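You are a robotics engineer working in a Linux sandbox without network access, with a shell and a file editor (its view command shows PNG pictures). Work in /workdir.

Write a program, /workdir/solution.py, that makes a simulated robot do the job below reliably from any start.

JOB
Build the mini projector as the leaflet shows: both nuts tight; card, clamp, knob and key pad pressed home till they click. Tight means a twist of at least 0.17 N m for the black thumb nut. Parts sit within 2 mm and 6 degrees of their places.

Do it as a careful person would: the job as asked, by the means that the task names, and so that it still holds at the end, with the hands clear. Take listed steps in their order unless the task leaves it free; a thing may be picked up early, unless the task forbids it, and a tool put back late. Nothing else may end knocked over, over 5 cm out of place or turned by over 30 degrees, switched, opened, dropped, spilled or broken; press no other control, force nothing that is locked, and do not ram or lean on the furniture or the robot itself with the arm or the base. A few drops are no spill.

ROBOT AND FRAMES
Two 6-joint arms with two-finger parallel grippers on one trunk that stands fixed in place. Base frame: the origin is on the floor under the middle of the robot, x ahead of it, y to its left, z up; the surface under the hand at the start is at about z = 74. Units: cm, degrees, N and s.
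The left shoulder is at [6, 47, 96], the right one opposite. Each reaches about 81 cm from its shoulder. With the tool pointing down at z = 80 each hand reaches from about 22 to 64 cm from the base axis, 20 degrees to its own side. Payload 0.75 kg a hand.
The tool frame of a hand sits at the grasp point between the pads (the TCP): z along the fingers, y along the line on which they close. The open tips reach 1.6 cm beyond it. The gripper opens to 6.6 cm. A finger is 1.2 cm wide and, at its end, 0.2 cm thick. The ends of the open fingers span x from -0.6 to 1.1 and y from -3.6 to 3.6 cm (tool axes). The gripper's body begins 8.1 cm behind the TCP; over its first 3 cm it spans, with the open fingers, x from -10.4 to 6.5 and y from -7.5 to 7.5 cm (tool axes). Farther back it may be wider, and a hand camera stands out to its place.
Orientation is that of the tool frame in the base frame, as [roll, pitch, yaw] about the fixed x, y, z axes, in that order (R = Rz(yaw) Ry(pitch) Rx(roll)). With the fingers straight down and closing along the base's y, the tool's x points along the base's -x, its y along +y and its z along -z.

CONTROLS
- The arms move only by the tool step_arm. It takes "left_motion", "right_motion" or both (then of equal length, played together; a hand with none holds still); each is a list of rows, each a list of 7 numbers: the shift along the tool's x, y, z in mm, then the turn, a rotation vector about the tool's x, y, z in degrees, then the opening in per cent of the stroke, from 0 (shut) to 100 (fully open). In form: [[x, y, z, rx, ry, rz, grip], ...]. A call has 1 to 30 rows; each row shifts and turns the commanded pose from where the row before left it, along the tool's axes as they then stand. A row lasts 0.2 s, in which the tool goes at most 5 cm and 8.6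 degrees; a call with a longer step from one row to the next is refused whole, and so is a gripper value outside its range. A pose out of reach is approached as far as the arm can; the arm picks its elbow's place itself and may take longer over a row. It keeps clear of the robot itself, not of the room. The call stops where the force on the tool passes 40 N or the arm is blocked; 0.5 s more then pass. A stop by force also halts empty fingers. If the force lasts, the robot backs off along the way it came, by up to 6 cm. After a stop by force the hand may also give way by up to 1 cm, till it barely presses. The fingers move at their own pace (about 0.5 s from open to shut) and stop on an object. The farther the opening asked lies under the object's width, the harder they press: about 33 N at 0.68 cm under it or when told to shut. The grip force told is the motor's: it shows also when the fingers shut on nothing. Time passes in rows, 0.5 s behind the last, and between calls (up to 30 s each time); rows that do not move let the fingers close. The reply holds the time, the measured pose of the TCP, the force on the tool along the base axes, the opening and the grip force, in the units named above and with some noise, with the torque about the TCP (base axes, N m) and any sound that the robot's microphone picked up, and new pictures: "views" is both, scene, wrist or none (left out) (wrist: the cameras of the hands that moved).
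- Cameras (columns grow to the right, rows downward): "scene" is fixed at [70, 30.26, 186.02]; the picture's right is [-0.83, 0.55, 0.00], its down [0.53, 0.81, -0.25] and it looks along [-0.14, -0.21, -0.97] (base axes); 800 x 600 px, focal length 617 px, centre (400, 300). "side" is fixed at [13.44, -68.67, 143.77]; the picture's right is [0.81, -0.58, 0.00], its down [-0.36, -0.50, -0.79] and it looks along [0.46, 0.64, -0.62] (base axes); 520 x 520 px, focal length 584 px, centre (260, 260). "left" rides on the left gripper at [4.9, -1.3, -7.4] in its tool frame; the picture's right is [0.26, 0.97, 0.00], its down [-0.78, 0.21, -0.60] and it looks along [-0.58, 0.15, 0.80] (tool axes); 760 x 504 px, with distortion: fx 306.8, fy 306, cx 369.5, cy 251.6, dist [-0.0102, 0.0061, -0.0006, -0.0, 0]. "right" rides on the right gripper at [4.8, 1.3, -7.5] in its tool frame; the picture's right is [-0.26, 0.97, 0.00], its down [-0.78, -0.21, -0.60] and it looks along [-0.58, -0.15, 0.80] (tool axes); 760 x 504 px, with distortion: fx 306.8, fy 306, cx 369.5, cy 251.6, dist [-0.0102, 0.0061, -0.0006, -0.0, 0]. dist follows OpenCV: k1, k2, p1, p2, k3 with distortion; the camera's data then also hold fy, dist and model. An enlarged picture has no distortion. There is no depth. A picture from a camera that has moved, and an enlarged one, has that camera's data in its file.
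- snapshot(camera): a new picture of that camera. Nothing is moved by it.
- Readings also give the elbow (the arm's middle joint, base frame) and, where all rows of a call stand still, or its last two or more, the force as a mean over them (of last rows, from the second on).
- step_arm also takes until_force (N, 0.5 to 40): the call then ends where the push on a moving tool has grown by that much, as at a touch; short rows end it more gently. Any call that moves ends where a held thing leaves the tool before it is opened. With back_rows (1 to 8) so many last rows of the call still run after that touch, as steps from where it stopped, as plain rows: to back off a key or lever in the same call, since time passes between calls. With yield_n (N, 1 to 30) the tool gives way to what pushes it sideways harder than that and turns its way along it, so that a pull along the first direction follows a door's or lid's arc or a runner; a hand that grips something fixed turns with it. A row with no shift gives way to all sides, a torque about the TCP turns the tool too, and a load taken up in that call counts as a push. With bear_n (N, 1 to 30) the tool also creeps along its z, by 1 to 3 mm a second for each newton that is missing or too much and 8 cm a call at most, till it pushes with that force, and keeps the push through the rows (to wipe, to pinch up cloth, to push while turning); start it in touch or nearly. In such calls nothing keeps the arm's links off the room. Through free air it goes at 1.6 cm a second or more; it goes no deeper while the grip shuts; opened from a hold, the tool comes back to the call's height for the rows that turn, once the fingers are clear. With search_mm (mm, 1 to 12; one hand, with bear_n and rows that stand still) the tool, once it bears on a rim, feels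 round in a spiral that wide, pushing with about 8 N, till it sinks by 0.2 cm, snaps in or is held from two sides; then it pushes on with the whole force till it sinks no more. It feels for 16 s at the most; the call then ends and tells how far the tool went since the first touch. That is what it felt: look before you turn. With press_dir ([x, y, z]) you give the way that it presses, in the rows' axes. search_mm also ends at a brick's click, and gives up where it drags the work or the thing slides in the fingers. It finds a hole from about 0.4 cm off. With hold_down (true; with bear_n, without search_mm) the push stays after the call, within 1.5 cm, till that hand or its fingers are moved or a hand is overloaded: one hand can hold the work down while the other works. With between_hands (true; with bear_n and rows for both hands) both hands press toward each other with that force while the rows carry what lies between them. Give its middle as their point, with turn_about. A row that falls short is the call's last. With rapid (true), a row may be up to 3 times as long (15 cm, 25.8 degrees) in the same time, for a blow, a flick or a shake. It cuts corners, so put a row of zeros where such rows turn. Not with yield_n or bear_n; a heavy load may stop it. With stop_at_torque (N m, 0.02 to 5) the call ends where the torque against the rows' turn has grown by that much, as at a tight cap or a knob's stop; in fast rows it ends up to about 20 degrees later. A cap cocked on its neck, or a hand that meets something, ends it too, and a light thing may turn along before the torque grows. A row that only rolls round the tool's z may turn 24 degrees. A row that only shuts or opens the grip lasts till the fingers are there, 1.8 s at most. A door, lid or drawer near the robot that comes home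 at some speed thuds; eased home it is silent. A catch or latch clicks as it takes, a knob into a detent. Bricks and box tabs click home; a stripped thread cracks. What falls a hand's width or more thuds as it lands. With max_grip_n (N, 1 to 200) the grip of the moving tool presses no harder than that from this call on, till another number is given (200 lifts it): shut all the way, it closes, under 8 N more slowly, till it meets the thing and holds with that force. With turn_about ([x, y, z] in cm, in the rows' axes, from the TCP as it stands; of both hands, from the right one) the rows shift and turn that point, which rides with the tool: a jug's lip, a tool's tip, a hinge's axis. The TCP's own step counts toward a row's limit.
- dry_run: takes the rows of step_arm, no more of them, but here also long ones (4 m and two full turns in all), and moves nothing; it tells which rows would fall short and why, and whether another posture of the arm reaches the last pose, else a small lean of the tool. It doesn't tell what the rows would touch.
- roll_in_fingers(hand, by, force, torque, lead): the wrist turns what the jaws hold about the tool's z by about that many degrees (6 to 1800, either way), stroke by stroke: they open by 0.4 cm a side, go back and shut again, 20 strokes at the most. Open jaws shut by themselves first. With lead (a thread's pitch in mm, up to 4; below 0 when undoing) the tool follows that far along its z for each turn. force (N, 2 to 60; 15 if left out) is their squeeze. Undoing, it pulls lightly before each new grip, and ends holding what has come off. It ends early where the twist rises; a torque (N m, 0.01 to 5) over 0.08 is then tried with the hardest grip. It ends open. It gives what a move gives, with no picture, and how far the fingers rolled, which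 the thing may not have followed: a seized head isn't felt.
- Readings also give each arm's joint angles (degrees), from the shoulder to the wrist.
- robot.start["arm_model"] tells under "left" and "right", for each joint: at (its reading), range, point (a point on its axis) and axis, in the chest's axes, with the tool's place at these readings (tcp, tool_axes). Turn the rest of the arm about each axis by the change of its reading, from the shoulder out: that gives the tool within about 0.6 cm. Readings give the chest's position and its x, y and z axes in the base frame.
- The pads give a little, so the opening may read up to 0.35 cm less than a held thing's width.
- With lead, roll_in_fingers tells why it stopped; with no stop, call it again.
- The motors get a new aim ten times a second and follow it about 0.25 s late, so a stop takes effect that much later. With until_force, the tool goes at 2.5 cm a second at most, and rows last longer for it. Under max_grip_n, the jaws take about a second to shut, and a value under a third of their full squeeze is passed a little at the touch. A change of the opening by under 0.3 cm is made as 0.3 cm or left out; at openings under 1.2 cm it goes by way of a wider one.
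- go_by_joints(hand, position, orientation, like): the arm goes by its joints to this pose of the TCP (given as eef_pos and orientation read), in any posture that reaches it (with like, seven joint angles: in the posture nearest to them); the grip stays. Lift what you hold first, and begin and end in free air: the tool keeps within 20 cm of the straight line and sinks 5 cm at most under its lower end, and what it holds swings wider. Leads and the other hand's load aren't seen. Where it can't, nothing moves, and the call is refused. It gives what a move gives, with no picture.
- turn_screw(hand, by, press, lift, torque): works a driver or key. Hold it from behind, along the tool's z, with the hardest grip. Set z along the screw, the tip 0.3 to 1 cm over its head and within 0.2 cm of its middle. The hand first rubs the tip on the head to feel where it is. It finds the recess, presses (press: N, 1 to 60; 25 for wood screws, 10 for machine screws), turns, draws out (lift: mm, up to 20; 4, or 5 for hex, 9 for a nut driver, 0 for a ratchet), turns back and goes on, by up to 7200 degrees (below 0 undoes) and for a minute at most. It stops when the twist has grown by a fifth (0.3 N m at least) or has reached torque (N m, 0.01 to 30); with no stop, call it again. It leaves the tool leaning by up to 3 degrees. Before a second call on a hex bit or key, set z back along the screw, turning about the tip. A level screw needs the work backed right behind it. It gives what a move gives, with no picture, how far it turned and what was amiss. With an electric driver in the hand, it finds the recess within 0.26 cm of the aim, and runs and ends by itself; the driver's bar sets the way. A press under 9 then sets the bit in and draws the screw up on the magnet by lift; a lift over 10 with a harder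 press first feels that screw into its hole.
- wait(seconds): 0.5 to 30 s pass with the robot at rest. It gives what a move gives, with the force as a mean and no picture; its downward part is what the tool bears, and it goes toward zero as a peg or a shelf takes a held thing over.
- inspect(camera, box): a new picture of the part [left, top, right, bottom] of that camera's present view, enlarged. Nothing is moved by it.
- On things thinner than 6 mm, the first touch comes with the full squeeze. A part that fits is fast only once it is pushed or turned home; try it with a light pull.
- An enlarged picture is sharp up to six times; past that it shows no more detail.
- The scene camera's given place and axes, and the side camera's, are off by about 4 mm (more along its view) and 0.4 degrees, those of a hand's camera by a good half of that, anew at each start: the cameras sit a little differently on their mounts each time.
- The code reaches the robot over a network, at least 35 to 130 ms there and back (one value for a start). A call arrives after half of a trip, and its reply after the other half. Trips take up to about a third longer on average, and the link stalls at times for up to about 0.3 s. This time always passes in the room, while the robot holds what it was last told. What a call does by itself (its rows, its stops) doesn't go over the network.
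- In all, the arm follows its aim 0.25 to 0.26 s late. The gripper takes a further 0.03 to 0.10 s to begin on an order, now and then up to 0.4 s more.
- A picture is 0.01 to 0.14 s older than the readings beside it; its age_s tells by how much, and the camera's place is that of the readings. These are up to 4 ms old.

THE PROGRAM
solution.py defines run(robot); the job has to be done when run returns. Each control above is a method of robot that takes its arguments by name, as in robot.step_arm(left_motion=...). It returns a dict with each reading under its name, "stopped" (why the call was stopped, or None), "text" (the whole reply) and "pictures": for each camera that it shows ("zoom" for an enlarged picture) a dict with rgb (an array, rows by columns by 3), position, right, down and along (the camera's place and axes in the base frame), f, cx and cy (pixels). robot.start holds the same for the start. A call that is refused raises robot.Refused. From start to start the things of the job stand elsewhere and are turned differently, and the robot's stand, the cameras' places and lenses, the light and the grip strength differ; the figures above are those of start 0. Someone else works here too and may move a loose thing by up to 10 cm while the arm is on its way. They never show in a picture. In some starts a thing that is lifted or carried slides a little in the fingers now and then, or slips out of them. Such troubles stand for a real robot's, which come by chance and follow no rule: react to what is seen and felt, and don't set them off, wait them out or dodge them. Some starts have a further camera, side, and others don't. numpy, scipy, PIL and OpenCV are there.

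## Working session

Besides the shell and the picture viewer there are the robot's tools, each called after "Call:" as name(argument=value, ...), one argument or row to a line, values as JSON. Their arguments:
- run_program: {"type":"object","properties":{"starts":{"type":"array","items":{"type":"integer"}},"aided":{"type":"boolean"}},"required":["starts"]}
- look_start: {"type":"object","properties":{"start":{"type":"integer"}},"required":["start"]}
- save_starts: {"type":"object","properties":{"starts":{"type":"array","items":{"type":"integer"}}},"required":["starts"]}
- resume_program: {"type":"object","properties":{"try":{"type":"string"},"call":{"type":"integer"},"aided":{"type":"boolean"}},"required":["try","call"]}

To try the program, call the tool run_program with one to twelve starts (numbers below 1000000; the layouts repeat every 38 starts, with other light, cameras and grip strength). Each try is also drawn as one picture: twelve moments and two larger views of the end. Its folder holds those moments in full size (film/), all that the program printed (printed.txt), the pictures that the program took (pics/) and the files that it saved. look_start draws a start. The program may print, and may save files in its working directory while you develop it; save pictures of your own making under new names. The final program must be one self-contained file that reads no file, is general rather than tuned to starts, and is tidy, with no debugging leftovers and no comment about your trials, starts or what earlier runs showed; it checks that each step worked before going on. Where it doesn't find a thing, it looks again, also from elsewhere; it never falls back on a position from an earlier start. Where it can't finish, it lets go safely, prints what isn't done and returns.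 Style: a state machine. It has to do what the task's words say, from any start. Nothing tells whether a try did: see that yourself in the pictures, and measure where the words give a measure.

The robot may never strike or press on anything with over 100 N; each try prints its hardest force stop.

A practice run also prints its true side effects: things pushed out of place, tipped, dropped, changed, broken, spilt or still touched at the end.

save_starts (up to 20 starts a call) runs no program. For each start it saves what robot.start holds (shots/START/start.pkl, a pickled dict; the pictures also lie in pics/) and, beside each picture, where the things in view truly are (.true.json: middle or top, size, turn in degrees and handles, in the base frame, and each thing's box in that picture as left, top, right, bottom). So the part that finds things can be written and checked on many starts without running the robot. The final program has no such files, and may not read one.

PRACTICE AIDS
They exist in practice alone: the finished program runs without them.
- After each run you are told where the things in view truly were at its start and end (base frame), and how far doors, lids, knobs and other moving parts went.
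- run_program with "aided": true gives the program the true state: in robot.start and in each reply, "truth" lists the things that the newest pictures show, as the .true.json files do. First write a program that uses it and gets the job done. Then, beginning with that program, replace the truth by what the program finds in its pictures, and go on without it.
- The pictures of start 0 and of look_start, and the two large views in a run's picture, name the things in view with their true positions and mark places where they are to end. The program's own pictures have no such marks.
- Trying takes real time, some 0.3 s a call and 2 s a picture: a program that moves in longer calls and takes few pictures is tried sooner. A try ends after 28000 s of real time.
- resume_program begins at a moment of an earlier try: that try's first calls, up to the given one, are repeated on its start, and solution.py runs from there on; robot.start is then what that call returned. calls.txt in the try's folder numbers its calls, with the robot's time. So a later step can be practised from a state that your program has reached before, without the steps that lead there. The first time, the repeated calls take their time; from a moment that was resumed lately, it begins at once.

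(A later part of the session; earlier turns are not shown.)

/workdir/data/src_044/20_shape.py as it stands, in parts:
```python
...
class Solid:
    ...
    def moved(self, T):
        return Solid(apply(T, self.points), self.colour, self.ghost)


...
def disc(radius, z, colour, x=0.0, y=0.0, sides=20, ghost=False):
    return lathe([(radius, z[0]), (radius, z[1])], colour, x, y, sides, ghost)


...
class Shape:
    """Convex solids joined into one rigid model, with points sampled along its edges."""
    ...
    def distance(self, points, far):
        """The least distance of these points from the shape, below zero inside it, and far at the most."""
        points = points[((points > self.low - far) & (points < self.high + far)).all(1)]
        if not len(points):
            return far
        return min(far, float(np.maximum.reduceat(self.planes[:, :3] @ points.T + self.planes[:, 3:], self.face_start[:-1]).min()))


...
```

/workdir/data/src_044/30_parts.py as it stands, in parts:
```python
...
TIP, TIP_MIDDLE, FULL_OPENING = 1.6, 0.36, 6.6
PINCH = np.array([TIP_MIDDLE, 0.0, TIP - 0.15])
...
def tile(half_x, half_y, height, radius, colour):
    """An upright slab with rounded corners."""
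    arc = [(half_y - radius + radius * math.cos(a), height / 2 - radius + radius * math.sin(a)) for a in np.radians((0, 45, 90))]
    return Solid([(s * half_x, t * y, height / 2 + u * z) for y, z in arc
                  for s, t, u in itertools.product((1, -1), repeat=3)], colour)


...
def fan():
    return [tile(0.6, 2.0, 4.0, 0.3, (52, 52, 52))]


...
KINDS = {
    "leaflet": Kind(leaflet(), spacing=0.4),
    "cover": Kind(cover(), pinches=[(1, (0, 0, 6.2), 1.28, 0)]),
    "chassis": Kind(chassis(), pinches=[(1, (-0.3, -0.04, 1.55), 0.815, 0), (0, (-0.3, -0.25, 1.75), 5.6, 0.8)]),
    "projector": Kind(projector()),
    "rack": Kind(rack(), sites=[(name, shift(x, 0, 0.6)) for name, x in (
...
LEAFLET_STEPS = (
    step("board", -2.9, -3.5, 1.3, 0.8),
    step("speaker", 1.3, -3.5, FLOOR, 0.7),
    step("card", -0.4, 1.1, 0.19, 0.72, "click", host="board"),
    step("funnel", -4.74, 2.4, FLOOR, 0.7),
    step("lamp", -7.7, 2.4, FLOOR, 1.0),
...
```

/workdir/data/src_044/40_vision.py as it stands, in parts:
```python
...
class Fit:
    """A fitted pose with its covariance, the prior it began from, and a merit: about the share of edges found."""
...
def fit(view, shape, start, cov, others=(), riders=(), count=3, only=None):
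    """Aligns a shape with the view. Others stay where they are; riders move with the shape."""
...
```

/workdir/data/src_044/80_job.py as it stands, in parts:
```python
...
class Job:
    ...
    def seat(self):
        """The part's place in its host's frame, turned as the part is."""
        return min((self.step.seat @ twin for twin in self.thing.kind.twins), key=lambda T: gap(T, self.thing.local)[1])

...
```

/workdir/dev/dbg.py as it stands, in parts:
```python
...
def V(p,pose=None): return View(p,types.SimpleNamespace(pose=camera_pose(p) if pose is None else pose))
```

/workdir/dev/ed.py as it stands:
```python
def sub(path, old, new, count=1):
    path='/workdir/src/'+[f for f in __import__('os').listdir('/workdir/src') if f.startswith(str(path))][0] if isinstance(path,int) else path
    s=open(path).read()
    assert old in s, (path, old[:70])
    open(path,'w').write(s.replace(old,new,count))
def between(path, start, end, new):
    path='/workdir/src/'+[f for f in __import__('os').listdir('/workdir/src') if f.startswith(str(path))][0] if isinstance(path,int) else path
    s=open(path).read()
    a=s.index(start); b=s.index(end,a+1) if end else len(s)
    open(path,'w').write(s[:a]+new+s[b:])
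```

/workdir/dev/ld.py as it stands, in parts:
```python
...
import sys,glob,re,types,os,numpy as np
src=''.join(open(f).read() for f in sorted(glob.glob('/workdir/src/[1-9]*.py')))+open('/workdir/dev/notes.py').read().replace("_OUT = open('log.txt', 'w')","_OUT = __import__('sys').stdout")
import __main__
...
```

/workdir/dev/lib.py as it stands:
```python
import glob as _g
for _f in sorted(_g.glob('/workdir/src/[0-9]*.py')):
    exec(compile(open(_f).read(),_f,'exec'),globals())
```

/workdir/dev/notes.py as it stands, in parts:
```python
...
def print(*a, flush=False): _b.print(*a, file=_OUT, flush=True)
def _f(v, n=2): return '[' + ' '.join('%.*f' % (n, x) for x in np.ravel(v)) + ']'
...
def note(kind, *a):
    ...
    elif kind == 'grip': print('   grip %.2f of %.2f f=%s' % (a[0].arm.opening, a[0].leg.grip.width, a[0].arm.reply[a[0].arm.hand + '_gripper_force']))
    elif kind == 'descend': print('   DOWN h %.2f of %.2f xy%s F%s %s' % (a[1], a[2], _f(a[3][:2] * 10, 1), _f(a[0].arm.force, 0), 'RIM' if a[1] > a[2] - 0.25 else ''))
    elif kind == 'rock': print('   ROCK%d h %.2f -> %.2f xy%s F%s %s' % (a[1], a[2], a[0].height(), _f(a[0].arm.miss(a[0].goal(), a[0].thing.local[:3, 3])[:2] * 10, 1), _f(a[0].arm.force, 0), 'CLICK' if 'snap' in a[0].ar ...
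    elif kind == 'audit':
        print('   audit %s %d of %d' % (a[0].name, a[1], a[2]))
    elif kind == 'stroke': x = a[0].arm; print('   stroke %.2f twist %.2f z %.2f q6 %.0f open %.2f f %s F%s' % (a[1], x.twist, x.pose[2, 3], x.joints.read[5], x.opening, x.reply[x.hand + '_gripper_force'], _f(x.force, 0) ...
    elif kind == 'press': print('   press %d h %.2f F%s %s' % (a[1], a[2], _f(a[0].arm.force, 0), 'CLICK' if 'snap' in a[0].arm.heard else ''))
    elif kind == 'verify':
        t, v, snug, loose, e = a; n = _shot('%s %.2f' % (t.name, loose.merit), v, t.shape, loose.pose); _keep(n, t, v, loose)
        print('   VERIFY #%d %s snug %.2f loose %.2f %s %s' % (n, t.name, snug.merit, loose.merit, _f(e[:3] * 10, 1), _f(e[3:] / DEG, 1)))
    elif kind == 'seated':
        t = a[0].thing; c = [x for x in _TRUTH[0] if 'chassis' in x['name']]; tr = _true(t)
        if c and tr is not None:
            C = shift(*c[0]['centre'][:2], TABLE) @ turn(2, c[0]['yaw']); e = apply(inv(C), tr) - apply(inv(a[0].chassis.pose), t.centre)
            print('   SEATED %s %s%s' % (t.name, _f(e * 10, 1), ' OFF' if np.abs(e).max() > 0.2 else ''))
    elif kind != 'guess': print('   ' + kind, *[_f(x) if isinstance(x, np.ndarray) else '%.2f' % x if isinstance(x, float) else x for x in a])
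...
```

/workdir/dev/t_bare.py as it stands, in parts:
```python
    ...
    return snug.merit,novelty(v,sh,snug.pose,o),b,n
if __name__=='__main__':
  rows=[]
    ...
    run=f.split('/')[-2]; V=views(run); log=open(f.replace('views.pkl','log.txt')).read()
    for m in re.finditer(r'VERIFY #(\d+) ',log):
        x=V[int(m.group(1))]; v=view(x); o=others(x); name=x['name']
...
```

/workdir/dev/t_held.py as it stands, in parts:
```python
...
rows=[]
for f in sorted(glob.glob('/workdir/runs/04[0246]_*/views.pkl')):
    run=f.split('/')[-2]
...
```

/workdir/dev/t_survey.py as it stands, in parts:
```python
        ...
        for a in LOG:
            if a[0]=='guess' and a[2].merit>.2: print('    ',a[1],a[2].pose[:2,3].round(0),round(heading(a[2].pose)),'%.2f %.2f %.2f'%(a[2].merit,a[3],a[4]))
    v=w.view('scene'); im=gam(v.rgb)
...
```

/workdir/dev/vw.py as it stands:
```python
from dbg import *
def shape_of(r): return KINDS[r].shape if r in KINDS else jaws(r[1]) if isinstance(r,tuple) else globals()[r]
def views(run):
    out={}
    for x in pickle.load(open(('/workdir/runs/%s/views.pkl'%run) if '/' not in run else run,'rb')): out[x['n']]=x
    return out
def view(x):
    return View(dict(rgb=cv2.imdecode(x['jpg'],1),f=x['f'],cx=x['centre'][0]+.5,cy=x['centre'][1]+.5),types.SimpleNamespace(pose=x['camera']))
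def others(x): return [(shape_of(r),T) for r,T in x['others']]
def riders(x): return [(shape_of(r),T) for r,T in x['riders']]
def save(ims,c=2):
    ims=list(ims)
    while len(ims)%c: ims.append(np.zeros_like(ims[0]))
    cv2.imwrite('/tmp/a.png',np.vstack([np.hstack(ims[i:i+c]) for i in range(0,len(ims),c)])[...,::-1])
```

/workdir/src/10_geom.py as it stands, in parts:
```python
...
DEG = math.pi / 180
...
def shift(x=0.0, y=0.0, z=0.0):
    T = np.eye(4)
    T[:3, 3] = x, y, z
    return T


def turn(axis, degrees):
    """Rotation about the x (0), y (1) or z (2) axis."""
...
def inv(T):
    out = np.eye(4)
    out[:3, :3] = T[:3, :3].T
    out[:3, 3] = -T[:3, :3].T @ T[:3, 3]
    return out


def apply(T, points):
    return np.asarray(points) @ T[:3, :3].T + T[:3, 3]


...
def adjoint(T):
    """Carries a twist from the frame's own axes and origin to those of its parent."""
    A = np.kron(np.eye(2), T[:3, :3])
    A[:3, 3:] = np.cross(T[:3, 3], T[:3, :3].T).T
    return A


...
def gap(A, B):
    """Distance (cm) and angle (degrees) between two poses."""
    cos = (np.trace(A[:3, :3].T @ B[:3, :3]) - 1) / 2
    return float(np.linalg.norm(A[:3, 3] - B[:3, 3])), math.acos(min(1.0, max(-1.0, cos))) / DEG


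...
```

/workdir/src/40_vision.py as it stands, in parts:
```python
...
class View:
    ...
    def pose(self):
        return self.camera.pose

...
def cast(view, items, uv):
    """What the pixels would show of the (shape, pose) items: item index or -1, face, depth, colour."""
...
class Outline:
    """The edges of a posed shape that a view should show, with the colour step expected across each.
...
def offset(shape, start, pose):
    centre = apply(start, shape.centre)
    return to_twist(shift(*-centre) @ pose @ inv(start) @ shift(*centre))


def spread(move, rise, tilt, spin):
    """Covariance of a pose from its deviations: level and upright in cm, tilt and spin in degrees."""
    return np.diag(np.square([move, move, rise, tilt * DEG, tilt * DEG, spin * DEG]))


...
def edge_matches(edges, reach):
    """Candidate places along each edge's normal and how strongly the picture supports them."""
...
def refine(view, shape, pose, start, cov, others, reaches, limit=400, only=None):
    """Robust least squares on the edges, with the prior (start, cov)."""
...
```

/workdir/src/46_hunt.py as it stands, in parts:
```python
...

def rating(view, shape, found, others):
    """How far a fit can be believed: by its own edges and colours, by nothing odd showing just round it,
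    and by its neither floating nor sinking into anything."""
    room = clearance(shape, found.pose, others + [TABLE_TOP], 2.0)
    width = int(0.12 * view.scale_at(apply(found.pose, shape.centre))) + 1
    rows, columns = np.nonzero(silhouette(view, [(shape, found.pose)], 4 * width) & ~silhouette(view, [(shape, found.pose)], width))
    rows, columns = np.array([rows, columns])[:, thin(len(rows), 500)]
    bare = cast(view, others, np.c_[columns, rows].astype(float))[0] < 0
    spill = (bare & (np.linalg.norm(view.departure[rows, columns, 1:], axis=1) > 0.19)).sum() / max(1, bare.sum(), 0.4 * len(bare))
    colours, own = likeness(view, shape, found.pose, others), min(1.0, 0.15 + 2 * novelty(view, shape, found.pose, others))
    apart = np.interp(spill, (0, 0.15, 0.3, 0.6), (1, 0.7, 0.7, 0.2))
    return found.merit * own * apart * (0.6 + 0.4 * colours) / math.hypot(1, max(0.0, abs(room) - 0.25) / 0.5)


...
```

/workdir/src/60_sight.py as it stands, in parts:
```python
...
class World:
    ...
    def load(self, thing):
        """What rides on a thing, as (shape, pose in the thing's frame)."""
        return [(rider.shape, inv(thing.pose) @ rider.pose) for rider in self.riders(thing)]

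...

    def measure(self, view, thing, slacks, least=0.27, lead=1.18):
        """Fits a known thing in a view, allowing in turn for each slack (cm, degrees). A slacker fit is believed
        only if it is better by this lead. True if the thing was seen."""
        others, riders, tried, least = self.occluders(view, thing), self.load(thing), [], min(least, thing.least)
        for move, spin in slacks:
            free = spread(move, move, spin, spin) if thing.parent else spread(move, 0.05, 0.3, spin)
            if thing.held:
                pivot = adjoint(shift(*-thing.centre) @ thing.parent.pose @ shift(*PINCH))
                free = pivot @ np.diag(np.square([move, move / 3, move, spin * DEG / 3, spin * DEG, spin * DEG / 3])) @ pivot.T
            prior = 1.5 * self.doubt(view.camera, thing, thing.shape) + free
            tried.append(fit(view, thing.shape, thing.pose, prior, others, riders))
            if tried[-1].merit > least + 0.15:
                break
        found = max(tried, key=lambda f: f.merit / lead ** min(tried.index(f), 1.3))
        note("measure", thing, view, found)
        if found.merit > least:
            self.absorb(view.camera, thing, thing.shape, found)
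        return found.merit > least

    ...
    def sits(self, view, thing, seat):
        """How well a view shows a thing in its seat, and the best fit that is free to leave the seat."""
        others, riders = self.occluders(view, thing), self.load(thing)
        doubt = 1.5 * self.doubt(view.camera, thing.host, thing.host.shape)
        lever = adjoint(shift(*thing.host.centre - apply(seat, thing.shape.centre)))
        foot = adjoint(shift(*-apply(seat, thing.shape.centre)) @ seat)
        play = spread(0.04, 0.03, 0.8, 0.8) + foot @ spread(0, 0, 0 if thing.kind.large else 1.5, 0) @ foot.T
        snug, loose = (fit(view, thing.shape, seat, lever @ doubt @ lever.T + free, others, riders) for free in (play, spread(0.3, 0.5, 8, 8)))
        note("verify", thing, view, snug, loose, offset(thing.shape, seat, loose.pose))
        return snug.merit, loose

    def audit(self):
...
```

View /tmp/a.png

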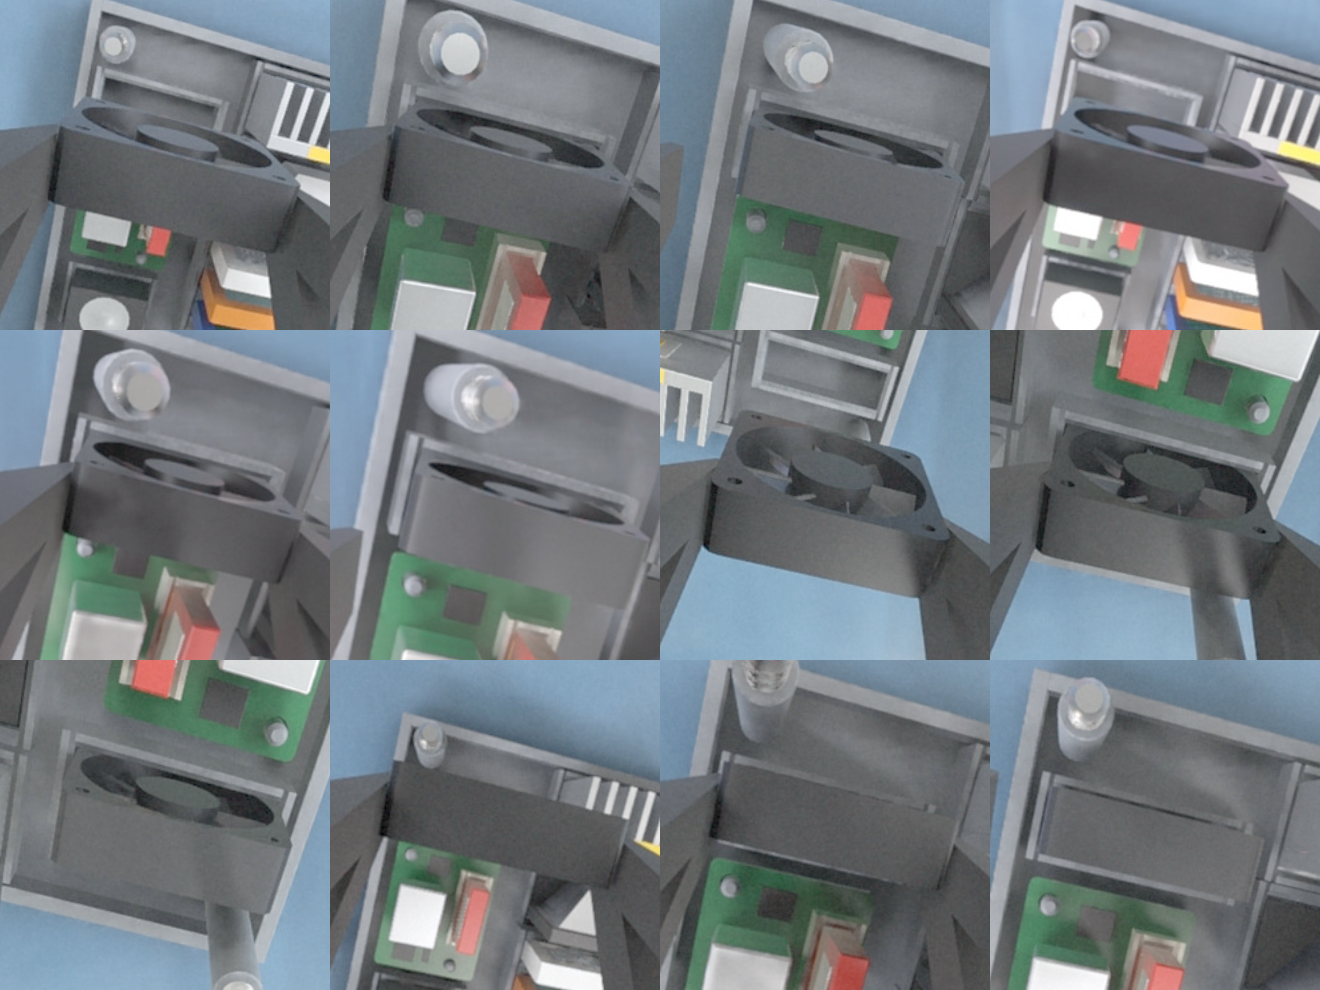

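```bash
cd /workdir/dev; export OMP_NUM_THREADS=1 OPENBLAS_NUM_THREADS=1; grep -n "def tile" -A6 ../src/30_parts.py | cut -c1-200; sed -n 186,275p ../src/30_parts.py | cut -c1-200; sed -n 138,141p ../src/40_vision.py; cat > t_fan3.py <<'E'
from vw import *
import glob,sys
def model(r=1.87,hub=0.8,dark=30,hubc=52,sunk=0):
    s=[tile(0.6,2.0,4.0,0.3,(52,52,52))]
    if r: s+=[disc(r,(-0.605,0.605),(dark,)*3,sides=28).moved(shift(z=2)@turn(1,90))]
    if hub: s+=[disc(hub,(-0.61,0.61),(hubc,)*3,sides=16).moved(shift(z=2)@turn(1,90))]
    return Shape(s,KINDS['fan'].shape.spacing if hasattr(KINDS['fan'].shape,'spacing') else 0.12)
try: X=pickle.load(open('/tmp/fanviews.pkl','rb'))
except Exception:
    X=[]
    for f in sorted(glob.glob('/workdir/runs/04[0246]_*/views.pkl')):
        run=f.split('/')[-2]; log=open(f.replace('views.pkl','log.txt')).read()
        for x in views(run).values():
            if x['name']=='fan' and 'rivals' not in x and x['camera'][2,3]<110 and x['merit']>.2: x['run']=run; x['verify']=('VERIFY #%d '%x['n']) in log; x['truth']=None; X.append(x)
    pickle.dump(X,open('/tmp/fanviews.pkl','wb'))
def group(x): return 'seat' if x['verify'] else 'held' if x['parent']=='Frame' else 'table'
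def start(x,o):
    if not x['verify']: return x['fit']
    C=next(T for s,T in o if s is KINDS['chassis'].shape)
    return min((C@LEAFLET_STEPS[9].seat@t for t in KINDS['fan'].twins),key=lambda T:gap(T,x['pose'])[1])
if __name__=='__main__':
    sub=X[::3]; Vs=[(x,view(x),others(x)) for x in sub]; print(len(X))
    for kw in eval(sys.argv[1]):
        sh=model(**kw); R={}
        for x,v,o in Vs:
            P=start(x,o); f=refine(v,sh,P,P,spread(.08,.08,2,1.5),o,(9,6,3.5)); R.setdefault(group(x),[]).append(f.merit)
        print(kw,{g:np.percentile(m,[5,50]).round(2).tolist() for g,m in R.items()},flush=True)
E
time python t_fan3.py "[dict(r=0,hub=0),dict(hub=0),dict(hub=0,r=1.8),dict(hub=0,r=1.93),dict(),dict(hub=.7),dict(dark=38),dict(dark=22)]"
```

```text
84:def tile(half_x, half_y, height, radius, colour):
85-    """An upright slab with rounded corners."""
86-    arc = [(half_y - radius + radius * math.cos(a), height / 2 - radius + radius * math.sin(a)) for a in np.radians((0, 45, 90))]
87-    return Solid([(s * half_x, t * y, height / 2 + u * z) for y, z in arc
88-                  for s, t, u in itertools.product((1, -1), repeat=3)], colour)
89-
90-


@functools.lru_cache(maxsize=None)
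def jaws(opening, sweep=0.0):
    return Shape(fingers(opening, sweep))


# ---------------------------------------------------------------- the catalogue

HALF_TURN = (np.eye(4), turn(2, 180))
ROUND = tuple(turn(2, angle) for angle in range(0, 360, 30))


class Kind:
    """A sort of thing. Twins are the turns that leave it the same, pinches are (closing axis, middle, width, cost),
    usual counts the sides it is met lying on, and sites are the (kind, pose) places of a holder.
    Its rests are the sides on which it can be tipped by so many degrees."""

    def __init__(self, solids, twins=(np.eye(4),), pinches=(), usual=1, sites=(), spacing=0.12, tip=24):
        self.shape, self.twins, self.pinches, self.usual, self.sites = Shape(solids, spacing), twins, pinches, usual, sites
        self.large, self.rests = self.shape.radius > 8, []
        self.marks = np.mean([apply(twin, self.shape.vertices) for twin in twins[:1 if len(twins) < 3 else None]], 0)
        self.guises = self.same_looks() if twins is HALF_TURN else [np.eye(4)]
        volumes = [ConvexHull(solid.points).volume for solid in solids]
        self.balanced = self.shape.vertices - np.average([solid.points.mean(0) for solid in solids], 0, volumes)
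        for side in [np.eye(4)] + (self.firm_sides(tip) if pinches and not self.large else []):
            if not any((side @ twin)[2, :3] @ rest[2, :3] > 0.96 for twin in twins for rest in self.rests):
                self.rests.append(self.laid(side))

    def same_looks(self):
        """The quarter turns about its middle after which the thing looks as before."""
        shape = self.shape
        colours = np.repeat([solid.colour for solid in shape.solids], np.diff(shape.vertex_start), axis=0)
        tree = KDTree(np.c_[shape.vertices, colours])
        turns = [shift(*shape.centre) @ from_twist(np.r_[0, 0, 0, spin]) @ shift(*-shape.centre) for spin in Rotation.create_group("O").as_rotvec()]
        return [T for T in turns if tree.query(np.c_[apply(T, shape.vertices), colours])[0].max() < 0.05]

    def poise(self, side):
        """How high the thing's weight is over the table when it is turned so."""
        return -(self.balanced @ side[2, :3]).min()

    def laid(self, side):
        """The pose in which the thing, turned so, touches the table at the origin."""
        return shift(*-apply(side, self.shape.centre)[:2], TABLE - apply(side, self.shape.vertices)[:, 2].min()) @ side

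    @functools.lru_cache(maxsize=None)
    def firm_sides(self, tip):
        """The turns that lay the thing on a side from which it does not topple when tipped by so many degrees, the flattest first."""
        sides = [tipping(normal, -UP) for normal in hull_faces(self.balanced)[0][:, :3]]
        return sorted((side for side in sides if all(self.poise(turn(axis, angle) @ side) > (1 - tip / 2400) * self.poise(side)
                                                     for axis in (0, 1) for angle in (tip, -tip))), key=self.poise)

    def rest_near(self, pose):
        """The number of the rest that is nearest to a pose, and that rest with the thing turned as in the pose."""
        return min(((k, rest @ twin) for k, rest in enumerate(self.rests) for twin in self.twins),
                   key=lambda pair: np.linalg.norm(pair[1][2, :3] - pose[2, :3]).round(4))

    def levelled(self, pose):
        """A pose tipped about the thing's middle onto the nearest side on which it can stand, however precariously."""
        up, centre = self.rest_near(pose)[1][2, :3], apply(pose, self.shape.centre)
        if up @ pose[2, :3] < 0.92:
            up = max((side[2, :3] for side in self.firm_sides(2)), key=lambda up: up @ pose[2, :3])
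        return shift(*centre) @ tipping(pose[:3, :3] @ up, UP) @ shift(*-centre) @ pose

    def alike(self, A, B, within):
        """Whether the thing fills the same room at two poses, to within this much (cm)."""
        return any(np.linalg.norm(apply(A @ twin, self.marks) - apply(B, self.marks), axis=1).mean() < within for twin in self.twins)


def plate_kind(rim, pane, half=2.5):
    return Kind(plate(rim, pane, half), HALF_TURN, [(1, (0, 0, 3.4), 2 * half, 0), (0, (0, 0, 3.7), 0.7, 0.6),
                                                    (1, (0, 0, 2.2), 2 * half, 1.0), (2, (0, 0, 2.2), 4.4, 1.5)], tip=12)


def block_pinches(x, y, z, height):
    return [(0, (0, 0, height), x, 0), (1, (0, 0, height), y, 0), (2, (0, 0, z / 2), z, 1.0)]


KINDS = {
    "leaflet": Kind(leaflet(), spacing=0.4),
    "cover": Kind(cover(), pinches=[(1, (0, 0, 6.2), 1.28, 0)]),
    "chassis": Kind(chassis(), pinches=[(1, (-0.3, -0.04, 1.55), 0.815, 0), (0, (-0.3, -0.25, 1.75), 5.6, 0.8)]),
    "projector": Kind(projector()),
    "rack": Kind(rack(), sites=[(name, shift(x, 0, 0.6)) for name, x in (
        ("blue plate", -10), ("white plate", -6), ("mirror", -2), ("orange plate", 2), ("white plate", 6))]),
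    "stand": Kind(card_stand(), HALF_TURN, sites=[("card", shift(z=0.5))]),
    "cradle": Kind(cradle(), sites=[("lens", shift(z=0.67))]),
    "board": Kind(board(), pinches=[(0, (0, -0.7, 1.0), 2.0, 0), (1, (0, -0.7, 1.3), 1.6, 0.3), (0, (0, -0.7, 0.2), 4.8, 1.5),
                                    (2, (0, -0.7, 1.0), 2.0, 1.5), (0, (-0.4, 1.2, 0.75), 2.77, 1.5)]),
    "speaker": Kind(speaker(), HALF_TURN, block_pinches(2.2, 3.0, 2.2, 1.3)),
        faces = face[owner == k]
        colour[owner == k] = shape.colours[faces] * (0.68 + 0.32 * shape.planes[faces, :3] @ pose[2, :3])[:, None]
    return owner, face, depth, colour

280
{'r': 0, 'hub': 0} {'table': [0.35, 0.41], 'held': [0.31, 0.42], 'seat': [0.29, 0.38]}
{'hub': 0} {'table': [0.4, 0.46], 'held': [0.3, 0.41], 'seat': [0.35, 0.41]}
{'hub': 0, 'r': 1.8} {'table': [0.34, 0.4], 'held': [0.29, 0.4], 'seat': [0.33, 0.41]}
{'hub': 0, 'r': 1.93} {'table': [0.35, 0.39], 'held': [0.27, 0.37], 'seat': [0.33, 0.39]}
{} {'table': [0.39, 0.43], 'held': [0.31, 0.41], 'seat': [0.35, 0.42]}
{'hub': 0.7} {'table': [0.4, 0.44], 'held': [0.3, 0.4], 'seat': [0.35, 0.41]}
{'dark': 38} {'table': [0.4, 0.43], 'held': [0.3, 0.42], 'seat': [0.34, 0.4]}
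{'dark': 22} {'table': [0.37, 0.42], 'held': [0.29, 0.4], 'seat': [0.35, 0.41]}
real	0m20.850s
user	0m19.266s
sys	0m1.447s
```

```bash
cd /workdir/dev; export OMP_NUM_THREADS=1 OPENBLAS_NUM_THREADS=1; cat > t_fan4.py <<'E'
from t_fan3 import *
def tool_of(x):
    return min([(np.linalg.norm(T[:3,3]-x['camera'][:3,3]),k,T) for k,(r,T) in enumerate(x['others']) if isinstance(r,tuple)])[2]
seat=[(x,view(x),others(x)) for x in X if x['verify']]
held={}
for x in X:
    if group(x)=='held': held.setdefault(x['run'],[]).append(x)
pairs=[[(x,view(x),others(x)) for x in xs[-3:-1]] for xs in held.values() if len(xs)==3]
for kw in eval(sys.argv[1]):
    sh=model(**kw); E=[]; H=[]
    for x,v,o in seat:
        P=start(x,o); f=fit(v,sh,P,spread(0.3,0.5,8,8),o); E.append((np.linalg.norm(apply(f.pose,sh.centre)-apply(P,sh.centre)),np.linalg.norm((f.pose-P)[:3,3])))
    for pair in pairs:
        L=[]; L0=inv(tool_of(pair[0][0]))@pair[0][0]['pose']
        for x,v,o in pair:
            T=tool_of(x); P=T@L0; pivot=adjoint(shift(*-apply(P,sh.centre))@T@shift(*PINCH)); move,spin=.5,6
            free=pivot@np.diag(np.square([move,move/3,move,spin*DEG/3,spin*DEG,spin*DEG/3]))@pivot.T+spread(.05,.05,1,1)
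            L.append(inv(T)@fit(v,sh,P,free,o).pose)
        H.append((np.linalg.norm((inv(L[0])@L[1])[:2,3]),abs((inv(L[0])@L[1])[2,3])))
    E=np.array(E);H=np.array(H); q=[50,75,90]
    print(kw,'seat centre',np.percentile(E[:,0],q).round(2),'foot',np.percentile(E[:,1],q).round(2),'| held foot xy',np.percentile(H[:,0],q).round(2),'z',np.percentile(H[:,1],q).round(2),len(E),len(H),flush=True)
E
time python t_fan4.py "[dict(r=0,hub=0),dict(hub=0),dict(hub=0,r=1.85),dict(),dict(hub=.7),dict(dark=38),dict(dark=38,hub=.75,r=1.86)]"
```

```text
{'r': 0, 'hub': 0} seat centre [0.64 0.94 1.23] foot [0.72 1.02 1.25] | held foot xy [0.3  0.63 1.24] z [0.13 0.49 0.78] 56 33
{'hub': 0} seat centre [0.32 0.58 0.87] foot [0.35 0.69 1.01] | held foot xy [0.07 0.13 0.38] z [0.03 0.1  0.32] 56 33
{'hub': 0, 'r': 1.85} seat centre [0.35 0.71 0.98] foot [0.47 0.9  1.  ] | held foot xy [0.07 0.19 0.57] z [0.06 0.09 0.38] 56 33
{} seat centre [0.23 0.41 0.71] foot [0.28 0.43 0.81] | held foot xy [0.04 0.09 0.16] z [0.04 0.07 0.14] 56 33
{'hub': 0.7} seat centre [0.29 0.51 0.83] foot [0.33 0.59 0.96] | held foot xy [0.04 0.09 0.33] z [0.04 0.09 0.16] 56 33
{'dark': 38} seat centre [0.27 0.45 0.82] foot [0.33 0.52 0.94] | held foot xy [0.06 0.11 0.16] z [0.05 0.09 0.16] 56 33
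{'dark': 38, 'hub': 0.75, 'r': 1.86} seat centre [0.28 0.58 0.86] foot [0.4  0.7  0.95] | held foot xy [0.06 0.14 0.58] z [0.05 0.08 0.6 ] 56 33
real	1m21.298s
user	1m21.683s
sys	0m3.132s
```

```bash
cd /workdir/dev; export OMP_NUM_THREADS=1 OPENBLAS_NUM_THREADS=1; (python t_fan4.py "[dict(hub=.85),dict(hub=.9),dict(r=1.89),dict(r=1.89,hub=.84,dark=33)]" > /tmp/a.txt &  python t_fan4.py "[dict(hubc=46),dict(hubc=60),dict(dark=25),dict(dark=34,hub=.83)]" > /tmp/b.txt; wait); cat /tmp/a.txt /tmp/b.txt
```

```text
{'hub': 0.85} seat centre [0.27 0.43 0.56] foot [0.33 0.45 0.76] | held foot xy [0.05 0.09 0.14] z [0.04 0.06 0.12] 56 33
{'hub': 0.9} seat centre [0.3  0.47 0.72] foot [0.35 0.5  0.88] | held foot xy [0.05 0.13 0.24] z [0.04 0.06 0.15] 56 33
{'r': 1.89} seat centre [0.26 0.48 0.73] foot [0.33 0.62 0.87] | held foot xy [0.05 0.1  0.71] z [0.05 0.11 0.43] 56 33
{'r': 1.89, 'hub': 0.84, 'dark': 33} seat centre [0.27 0.48 0.73] foot [0.34 0.6  0.84] | held foot xy [0.05 0.1  0.25] z [0.05 0.1  0.23] 56 33
{'hubc': 46} seat centre [0.26 0.45 0.8 ] foot [0.3  0.48 1.  ] | held foot xy [0.04 0.08 0.12] z [0.04 0.06 0.14] 56 33
{'hubc': 60} seat centre [0.23 0.43 0.76] foot [0.29 0.48 0.91] | held foot xy [0.04 0.1  0.16] z [0.05 0.07 0.14] 56 33
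{'dark': 25} seat centre [0.27 0.45 0.79] foot [0.29 0.55 0.89] | held foot xy [0.04 0.08 0.12] z [0.03 0.06 0.13] 56 33
{'dark': 34, 'hub': 0.83} seat centre [0.25 0.46 0.73] foot [0.32 0.61 0.88] | held foot xy [0.06 0.1  0.13] z [0.05 0.07 0.15] 56 33
```

```bash
cd /workdir/dev; export OMP_NUM_THREADS=1 OPENBLAS_NUM_THREADS=1; python - <<'E'
from lib import *
k=KINDS['fan']; print(len(k.rests),len(k.guises),[r[2].round(2) for r in k.rests])
from ed import *
sub(30,'''    return [tile(0.6, 2.0, 4.0, 0.3, (52, 52, 52))]
''','''    black, upright = (52, 52, 52), shift(z=2) @ turn(1, 90)
    return [tile(0.6, 2.0, 4.0, 0.3, black), disc(1.87, (-0.605, 0.605), (29, 29, 29), sides=28).moved(upright),
            disc(0.82, (-0.61, 0.61), black, sides=16).moved(upright)]
''')
sub(46,'''def rating(view''','''def see_through(view, shape, pose, host, others):
    """How clearly the picture shows those edges of a (shape, pose) host that a shape at this pose would hide."""
    centre = apply(inv(host[1]) @ pose, shape.centre)
    edges = Outline(view, *host, others, 500, only=lambda points: np.linalg.norm(points - centre, axis=1) < shape.radius + 3)
    if len(edges.uv) < 8:
        return 0.0
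    across = (1.5 + 0.1 * edges.scale[:, None]) * edges.normal
    owner = cast(view, [(shape, pose)] + others, np.vstack([edges.uv - across, edges.uv + across]))[0]
    hidden = edges.weight * (owner == 0).reshape(2, -1).all(0)
    return hidden @ edge_matches(edges, 2.5)[1].max(1) / (hidden.sum() + 3)


def rating(view''')
sub(60,'''            tried.append(fit(view, thing.shape, thing.pose, prior, others, riders))
''','''            found = fit(view, thing.shape, thing.pose, prior, others, riders)
            tried.append(Fit(thing.pose) if thing.held and not self.pinched(thing, found.pose) else found)
''')
sub(60,'''    def measure(self, view, thing, slacks''','''    def pinched(self, thing, pose):
        """Whether both fingers would touch a held thing at this pose."""
        arm = self.arms[thing.parent.parent.hand]
        pads = [[(TIP_MIDDLE + x, side * arm.opening / 2, TIP - z) for x in (-0.25, 0, 0.25) for z in (0, 0.5, 1)] for side in (1, -1)]
        return all(thing.shape.distance(apply(inv(pose) @ arm.pose, pad), 1.0) < 0.3 for pad in pads)

    def measure(self, view, thing, slacks''')
sub(60,'''        """How well a view shows a thing in its seat, and the best fit that is free to leave the seat."""''','''        """How well a view shows a thing in its seat (not at all if the bare seat shows), and the best fit that is free to leave it."""''')
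sub(60,'''        note("verify", thing, view, snug, loose, offset(thing.shape, seat, loose.pose))
        return snug.merit, loose
''','''        bare = see_through(view, thing.shape, snug.pose, (thing.host.shape, thing.host.pose), others)
        note("verify", thing, view, snug, loose, offset(thing.shape, seat, loose.pose), bare)
        return snug.merit * (bare < 0.45), loose
''')
s=open('notes.py').read()
s=s.replace("t, v, snug, loose, e = a;","t, v, snug, loose, e, bare = a;").replace("_f(e[:3] * 10, 1), _f(e[3:] / DEG, 1)))\n    elif kind == 'seated'","_f(e[:3] * 10, 1), _f(e[3:] / DEG, 1)), 'bare %.2f' % bare)\n    elif kind == 'seated'")
open('notes.py','w').write(s)
E
python - <<'E'
from lib import *
k=KINDS['fan']; print(len(k.rests),len(k.guises),[r[2].round(2) for r in k.rests],k.shape.radius,len(k.shape.wire),len(k.shape.samples))
E
grep -c "bare" notes.py; cat > t_bare2.py <<'E'
from vw import *
import sys,glob,re
rows={}
for f in sorted(glob.glob('/workdir/runs/04[0246]_*/views.pkl')):
    run=f.split('/')[-2]; V=views(run); log=open(f.replace('views.pkl','log.txt')).read()
    for m in re.finditer(r'VERIFY #(\d+) ',log):
        x=V[int(m.group(1))]; name=x['name']
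        if name not in sys.argv[1].split(','): continue
        v=view(x); o=others(x); sh=KINDS[name].shape
        host=next((s,T) for s,T in o if s is KINDS['projector' if name in('nut','keypad','knob') else 'board' if name=='card' else 'chassis'].shape)
        seat=min((host[1]@s.seat@t for s in LEAFLET_STEPS if s.name==name for t in KINDS[name].twins),key=lambda T:gap(T,x['pose'])[1]+10*gap(T,x['pose'])[0])
        snug=fit(v,sh,seat,spread(.06,.05,1.2,1),o); b=see_through(v,sh,snug.pose,host,o)
        rows.setdefault(name,[]).append((snug.merit,b))
        if b>.3: print(run,x['n'],name,'%.2f %.2f'%(snug.merit,b))
for k,r in rows.items(): r=np.array(r); print(k,len(r),np.percentile(r[:,0],[0,10,50]).round(2),np.percentile(r[:,1],[50,90,100]).round(2))
E
python t_bare2.py fan,cover,nut,keypad,knob,card,clamp,lamp,lens
```

```text
4 8 [array([ 0.,  0.,  1., 74.]), array([ 1. ,  0. ,  0. , 74.6]), array([ 0.,  1.,  0., 76.]), array([ 0.,  0., -1., 78.])]
4 8 [array([ 0.,  0.,  1., 74.]), array([ 1.  ,  0.  ,  0.  , 74.61]), array([ 0.,  0., -1., 78.]), array([ 0.,  1.,  0., 76.])] 2.7699274058394665 280 1136
2
040_start77 63 lamp 0.52 0.34
040_start77 191 nut 0.52 0.35
040_start77 210 nut 0.47 0.41
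040_start78 74 lamp 0.70 0.37
040_start79 170 nut 0.49 0.55
040_start81 200 nut 0.46 0.41
040_start82 73 lamp 0.56 0.32
040_start82 193 nut 0.53 0.41
040_start82 215 nut 0.43 0.34
040_start83 170 lens 0.04 0.32
040_start85 189 nut 0.54 0.31
040_start86 192 nut 0.44 0.50
040_start87 201 nut 0.44 0.52
042_start89 193 nut 0.52 0.40
042_start89 226 nut 0.47 0.33
042_start91 191 nut 0.49 0.43
042_start92 184 nut 0.55 0.33
042_start92 200 nut 0.62 0.47
042_start93 205 nut 0.48 0.39
042_start95 207 nut 0.53 0.64
042_start98 117 fan 0.45 0.38
042_start98 176 nut 0.56 0.35
044_start102 177 nut 0.49 0.38
044_start103 207 nut 0.54 0.31
044_start104 182 nut 0.45 0.53
044_start104 204 nut 0.55 0.51
044_start106 197 nut 0.57 0.31
044_start107 195 nut 0.54 0.57
044_start110 179 nut 0.48 0.45
044_start112 192 nut 0.54 0.52
lamp 38 [0.49 0.52 0.59] [0.18 0.29 0.37]
fan 57 [0.28 0.37 0.42] [0.05 0.09 0.38]
lens 47 [0.04 0.09 0.46] [0.13 0.19 0.32]
cover 37 [0.18 0.53 0.59] [0.04 0.06 0.2 ]
nut 70 [0.36 0.44 0.5 ] [0.27 0.5  0.64]
```

```bash
cd /workdir; ls src dev data | head -100; cat build.sh; wc -l src/*
```

```text
data:
cal.pkl
cal_start1
cal_start22
cal_start23
chassis_ba.pkl
close_start3
fall_0_1907.pkl
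fall_14_1049.pkl
fall_14_1728.pkl
fall_14_174.pkl
fall_14_948.pkl
fall_18_152.pkl
fall_18_712.pkl
fall_2_1236.pkl
fall_2_401.pkl
grip_start0
hunt0.pkl
hunt1.pkl
leaf
noise.pkl
pairs.pkl
pics_045_115
rest0.pkl
rest1.pkl
rest10.pkl
rest11.pkl
rest12.pkl
rest13.pkl
rest14.pkl
rest15.pkl
rest16.pkl
rest17.pkl
rest18.pkl
rest19.pkl
rest2.pkl
rest20.pkl
rest21.pkl
rest22.pkl
rest23.pkl
rest24.pkl
rest25.pkl
rest26.pkl
rest27.pkl
rest28.pkl
rest29.pkl
rest3.pkl
rest30.pkl
rest31.pkl
rest32.pkl
rest33.pkl
rest34.pkl
rest35.pkl
rest36.pkl
rest37.pkl
rest4.pkl
rest5.pkl
rest6.pkl
rest7.pkl
rest8.pkl
rest9.pkl
solution_041.py
solution_045.py
src_022
src_038
src_040
src_044
survey_start1
survey_start21
survey_start26
survey_start3
survey_start31
survey_start7
sweep1
v
zoom_start0
zoom_start12
zoom_start21
zoom_start22
zoom_start3
zoom_start9

dev:
__pycache__
ba.py
cal1.py
cal2.py
cal3.py
cal4.py
camfix.py
collect1.py
collect2.py
collect3.py
collect4.py
crops.py
ctl.py
ctl2.py
ctl3.py
ctl4.py
ctl5.py
#!/bin/bash
# build.sh            -> final solution (note(...) lines stripped)
# build.sh dev [code] -> with dev notes (and an extra line of code): DEV_TROUBLES, DEV_SAVE, DEV_VIEWS, DEV_RESUME, DEV_ONLY, DEV_UNTIL, DEV_HOOK
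cd /workdir
if [ "$1" = dev ]; then cat src/[1-9]*.py dev/notes.py dev/hooks.py > solution.py; echo "$2" >> solution.py
else cat src/[1-9]*.py | grep -v '^\s*note(' > solution.py; fi
python -c "import ast;ast.parse(open('solution.py').read())" && wc -l solution.py
     4 src/05_note.py
   176 src/10_geom.py
   108 src/20_shape.py
   325 src/30_parts.py
   305 src/40_vision.py
    62 src/45_match.py
   165 src/46_hunt.py
    83 src/50_belief.py
   208 src/55_arm.py
   387 src/60_sight.py
   345 src/70_plan.py
   718 src/80_job.py
  2886 total
```

```bash
cd /workdir; grep -n "bare\|see_through" src/*.py dev/notes.py
```

```text
src/46_hunt.py:100:def see_through(view, shape, pose, host, others):
src/46_hunt.py:119:    bare = cast(view, others, np.c_[columns, rows].astype(float))[0] < 0
src/46_hunt.py:120:    spill = (bare & (np.linalg.norm(view.departure[rows, columns, 1:], axis=1) > 0.19)).sum() / max(1, bare.sum(), 0.4 * len(bare))
src/60_sight.py:184:        """How well a view shows a thing in its seat (not at all if the bare seat shows), and the best fit that is free to leave it."""
src/60_sight.py:191:        bare = see_through(view, thing.shape, snug.pose, (thing.host.shape, thing.host.pose), others)
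src/60_sight.py:192:        note("verify", thing, view, snug, loose, offset(thing.shape, seat, loose.pose), bare)
src/60_sight.py:193:        return snug.merit * (bare < 0.45), loose
dev/notes.py:105:        t, v, snug, loose, e, bare = a; n = _shot('%s %.2f' % (t.name, loose.merit), v, t.shape, loose.pose); _keep(n, t, v, loose)
dev/notes.py:106:        print('   VERIFY #%d %s snug %.2f loose %.2f %s %s' % (n, t.name, snug.merit, loose.merit, _f(e[:3] * 10, 1), _f(e[3:] / DEG, 1)), 'bare %.2f' % bare)
```

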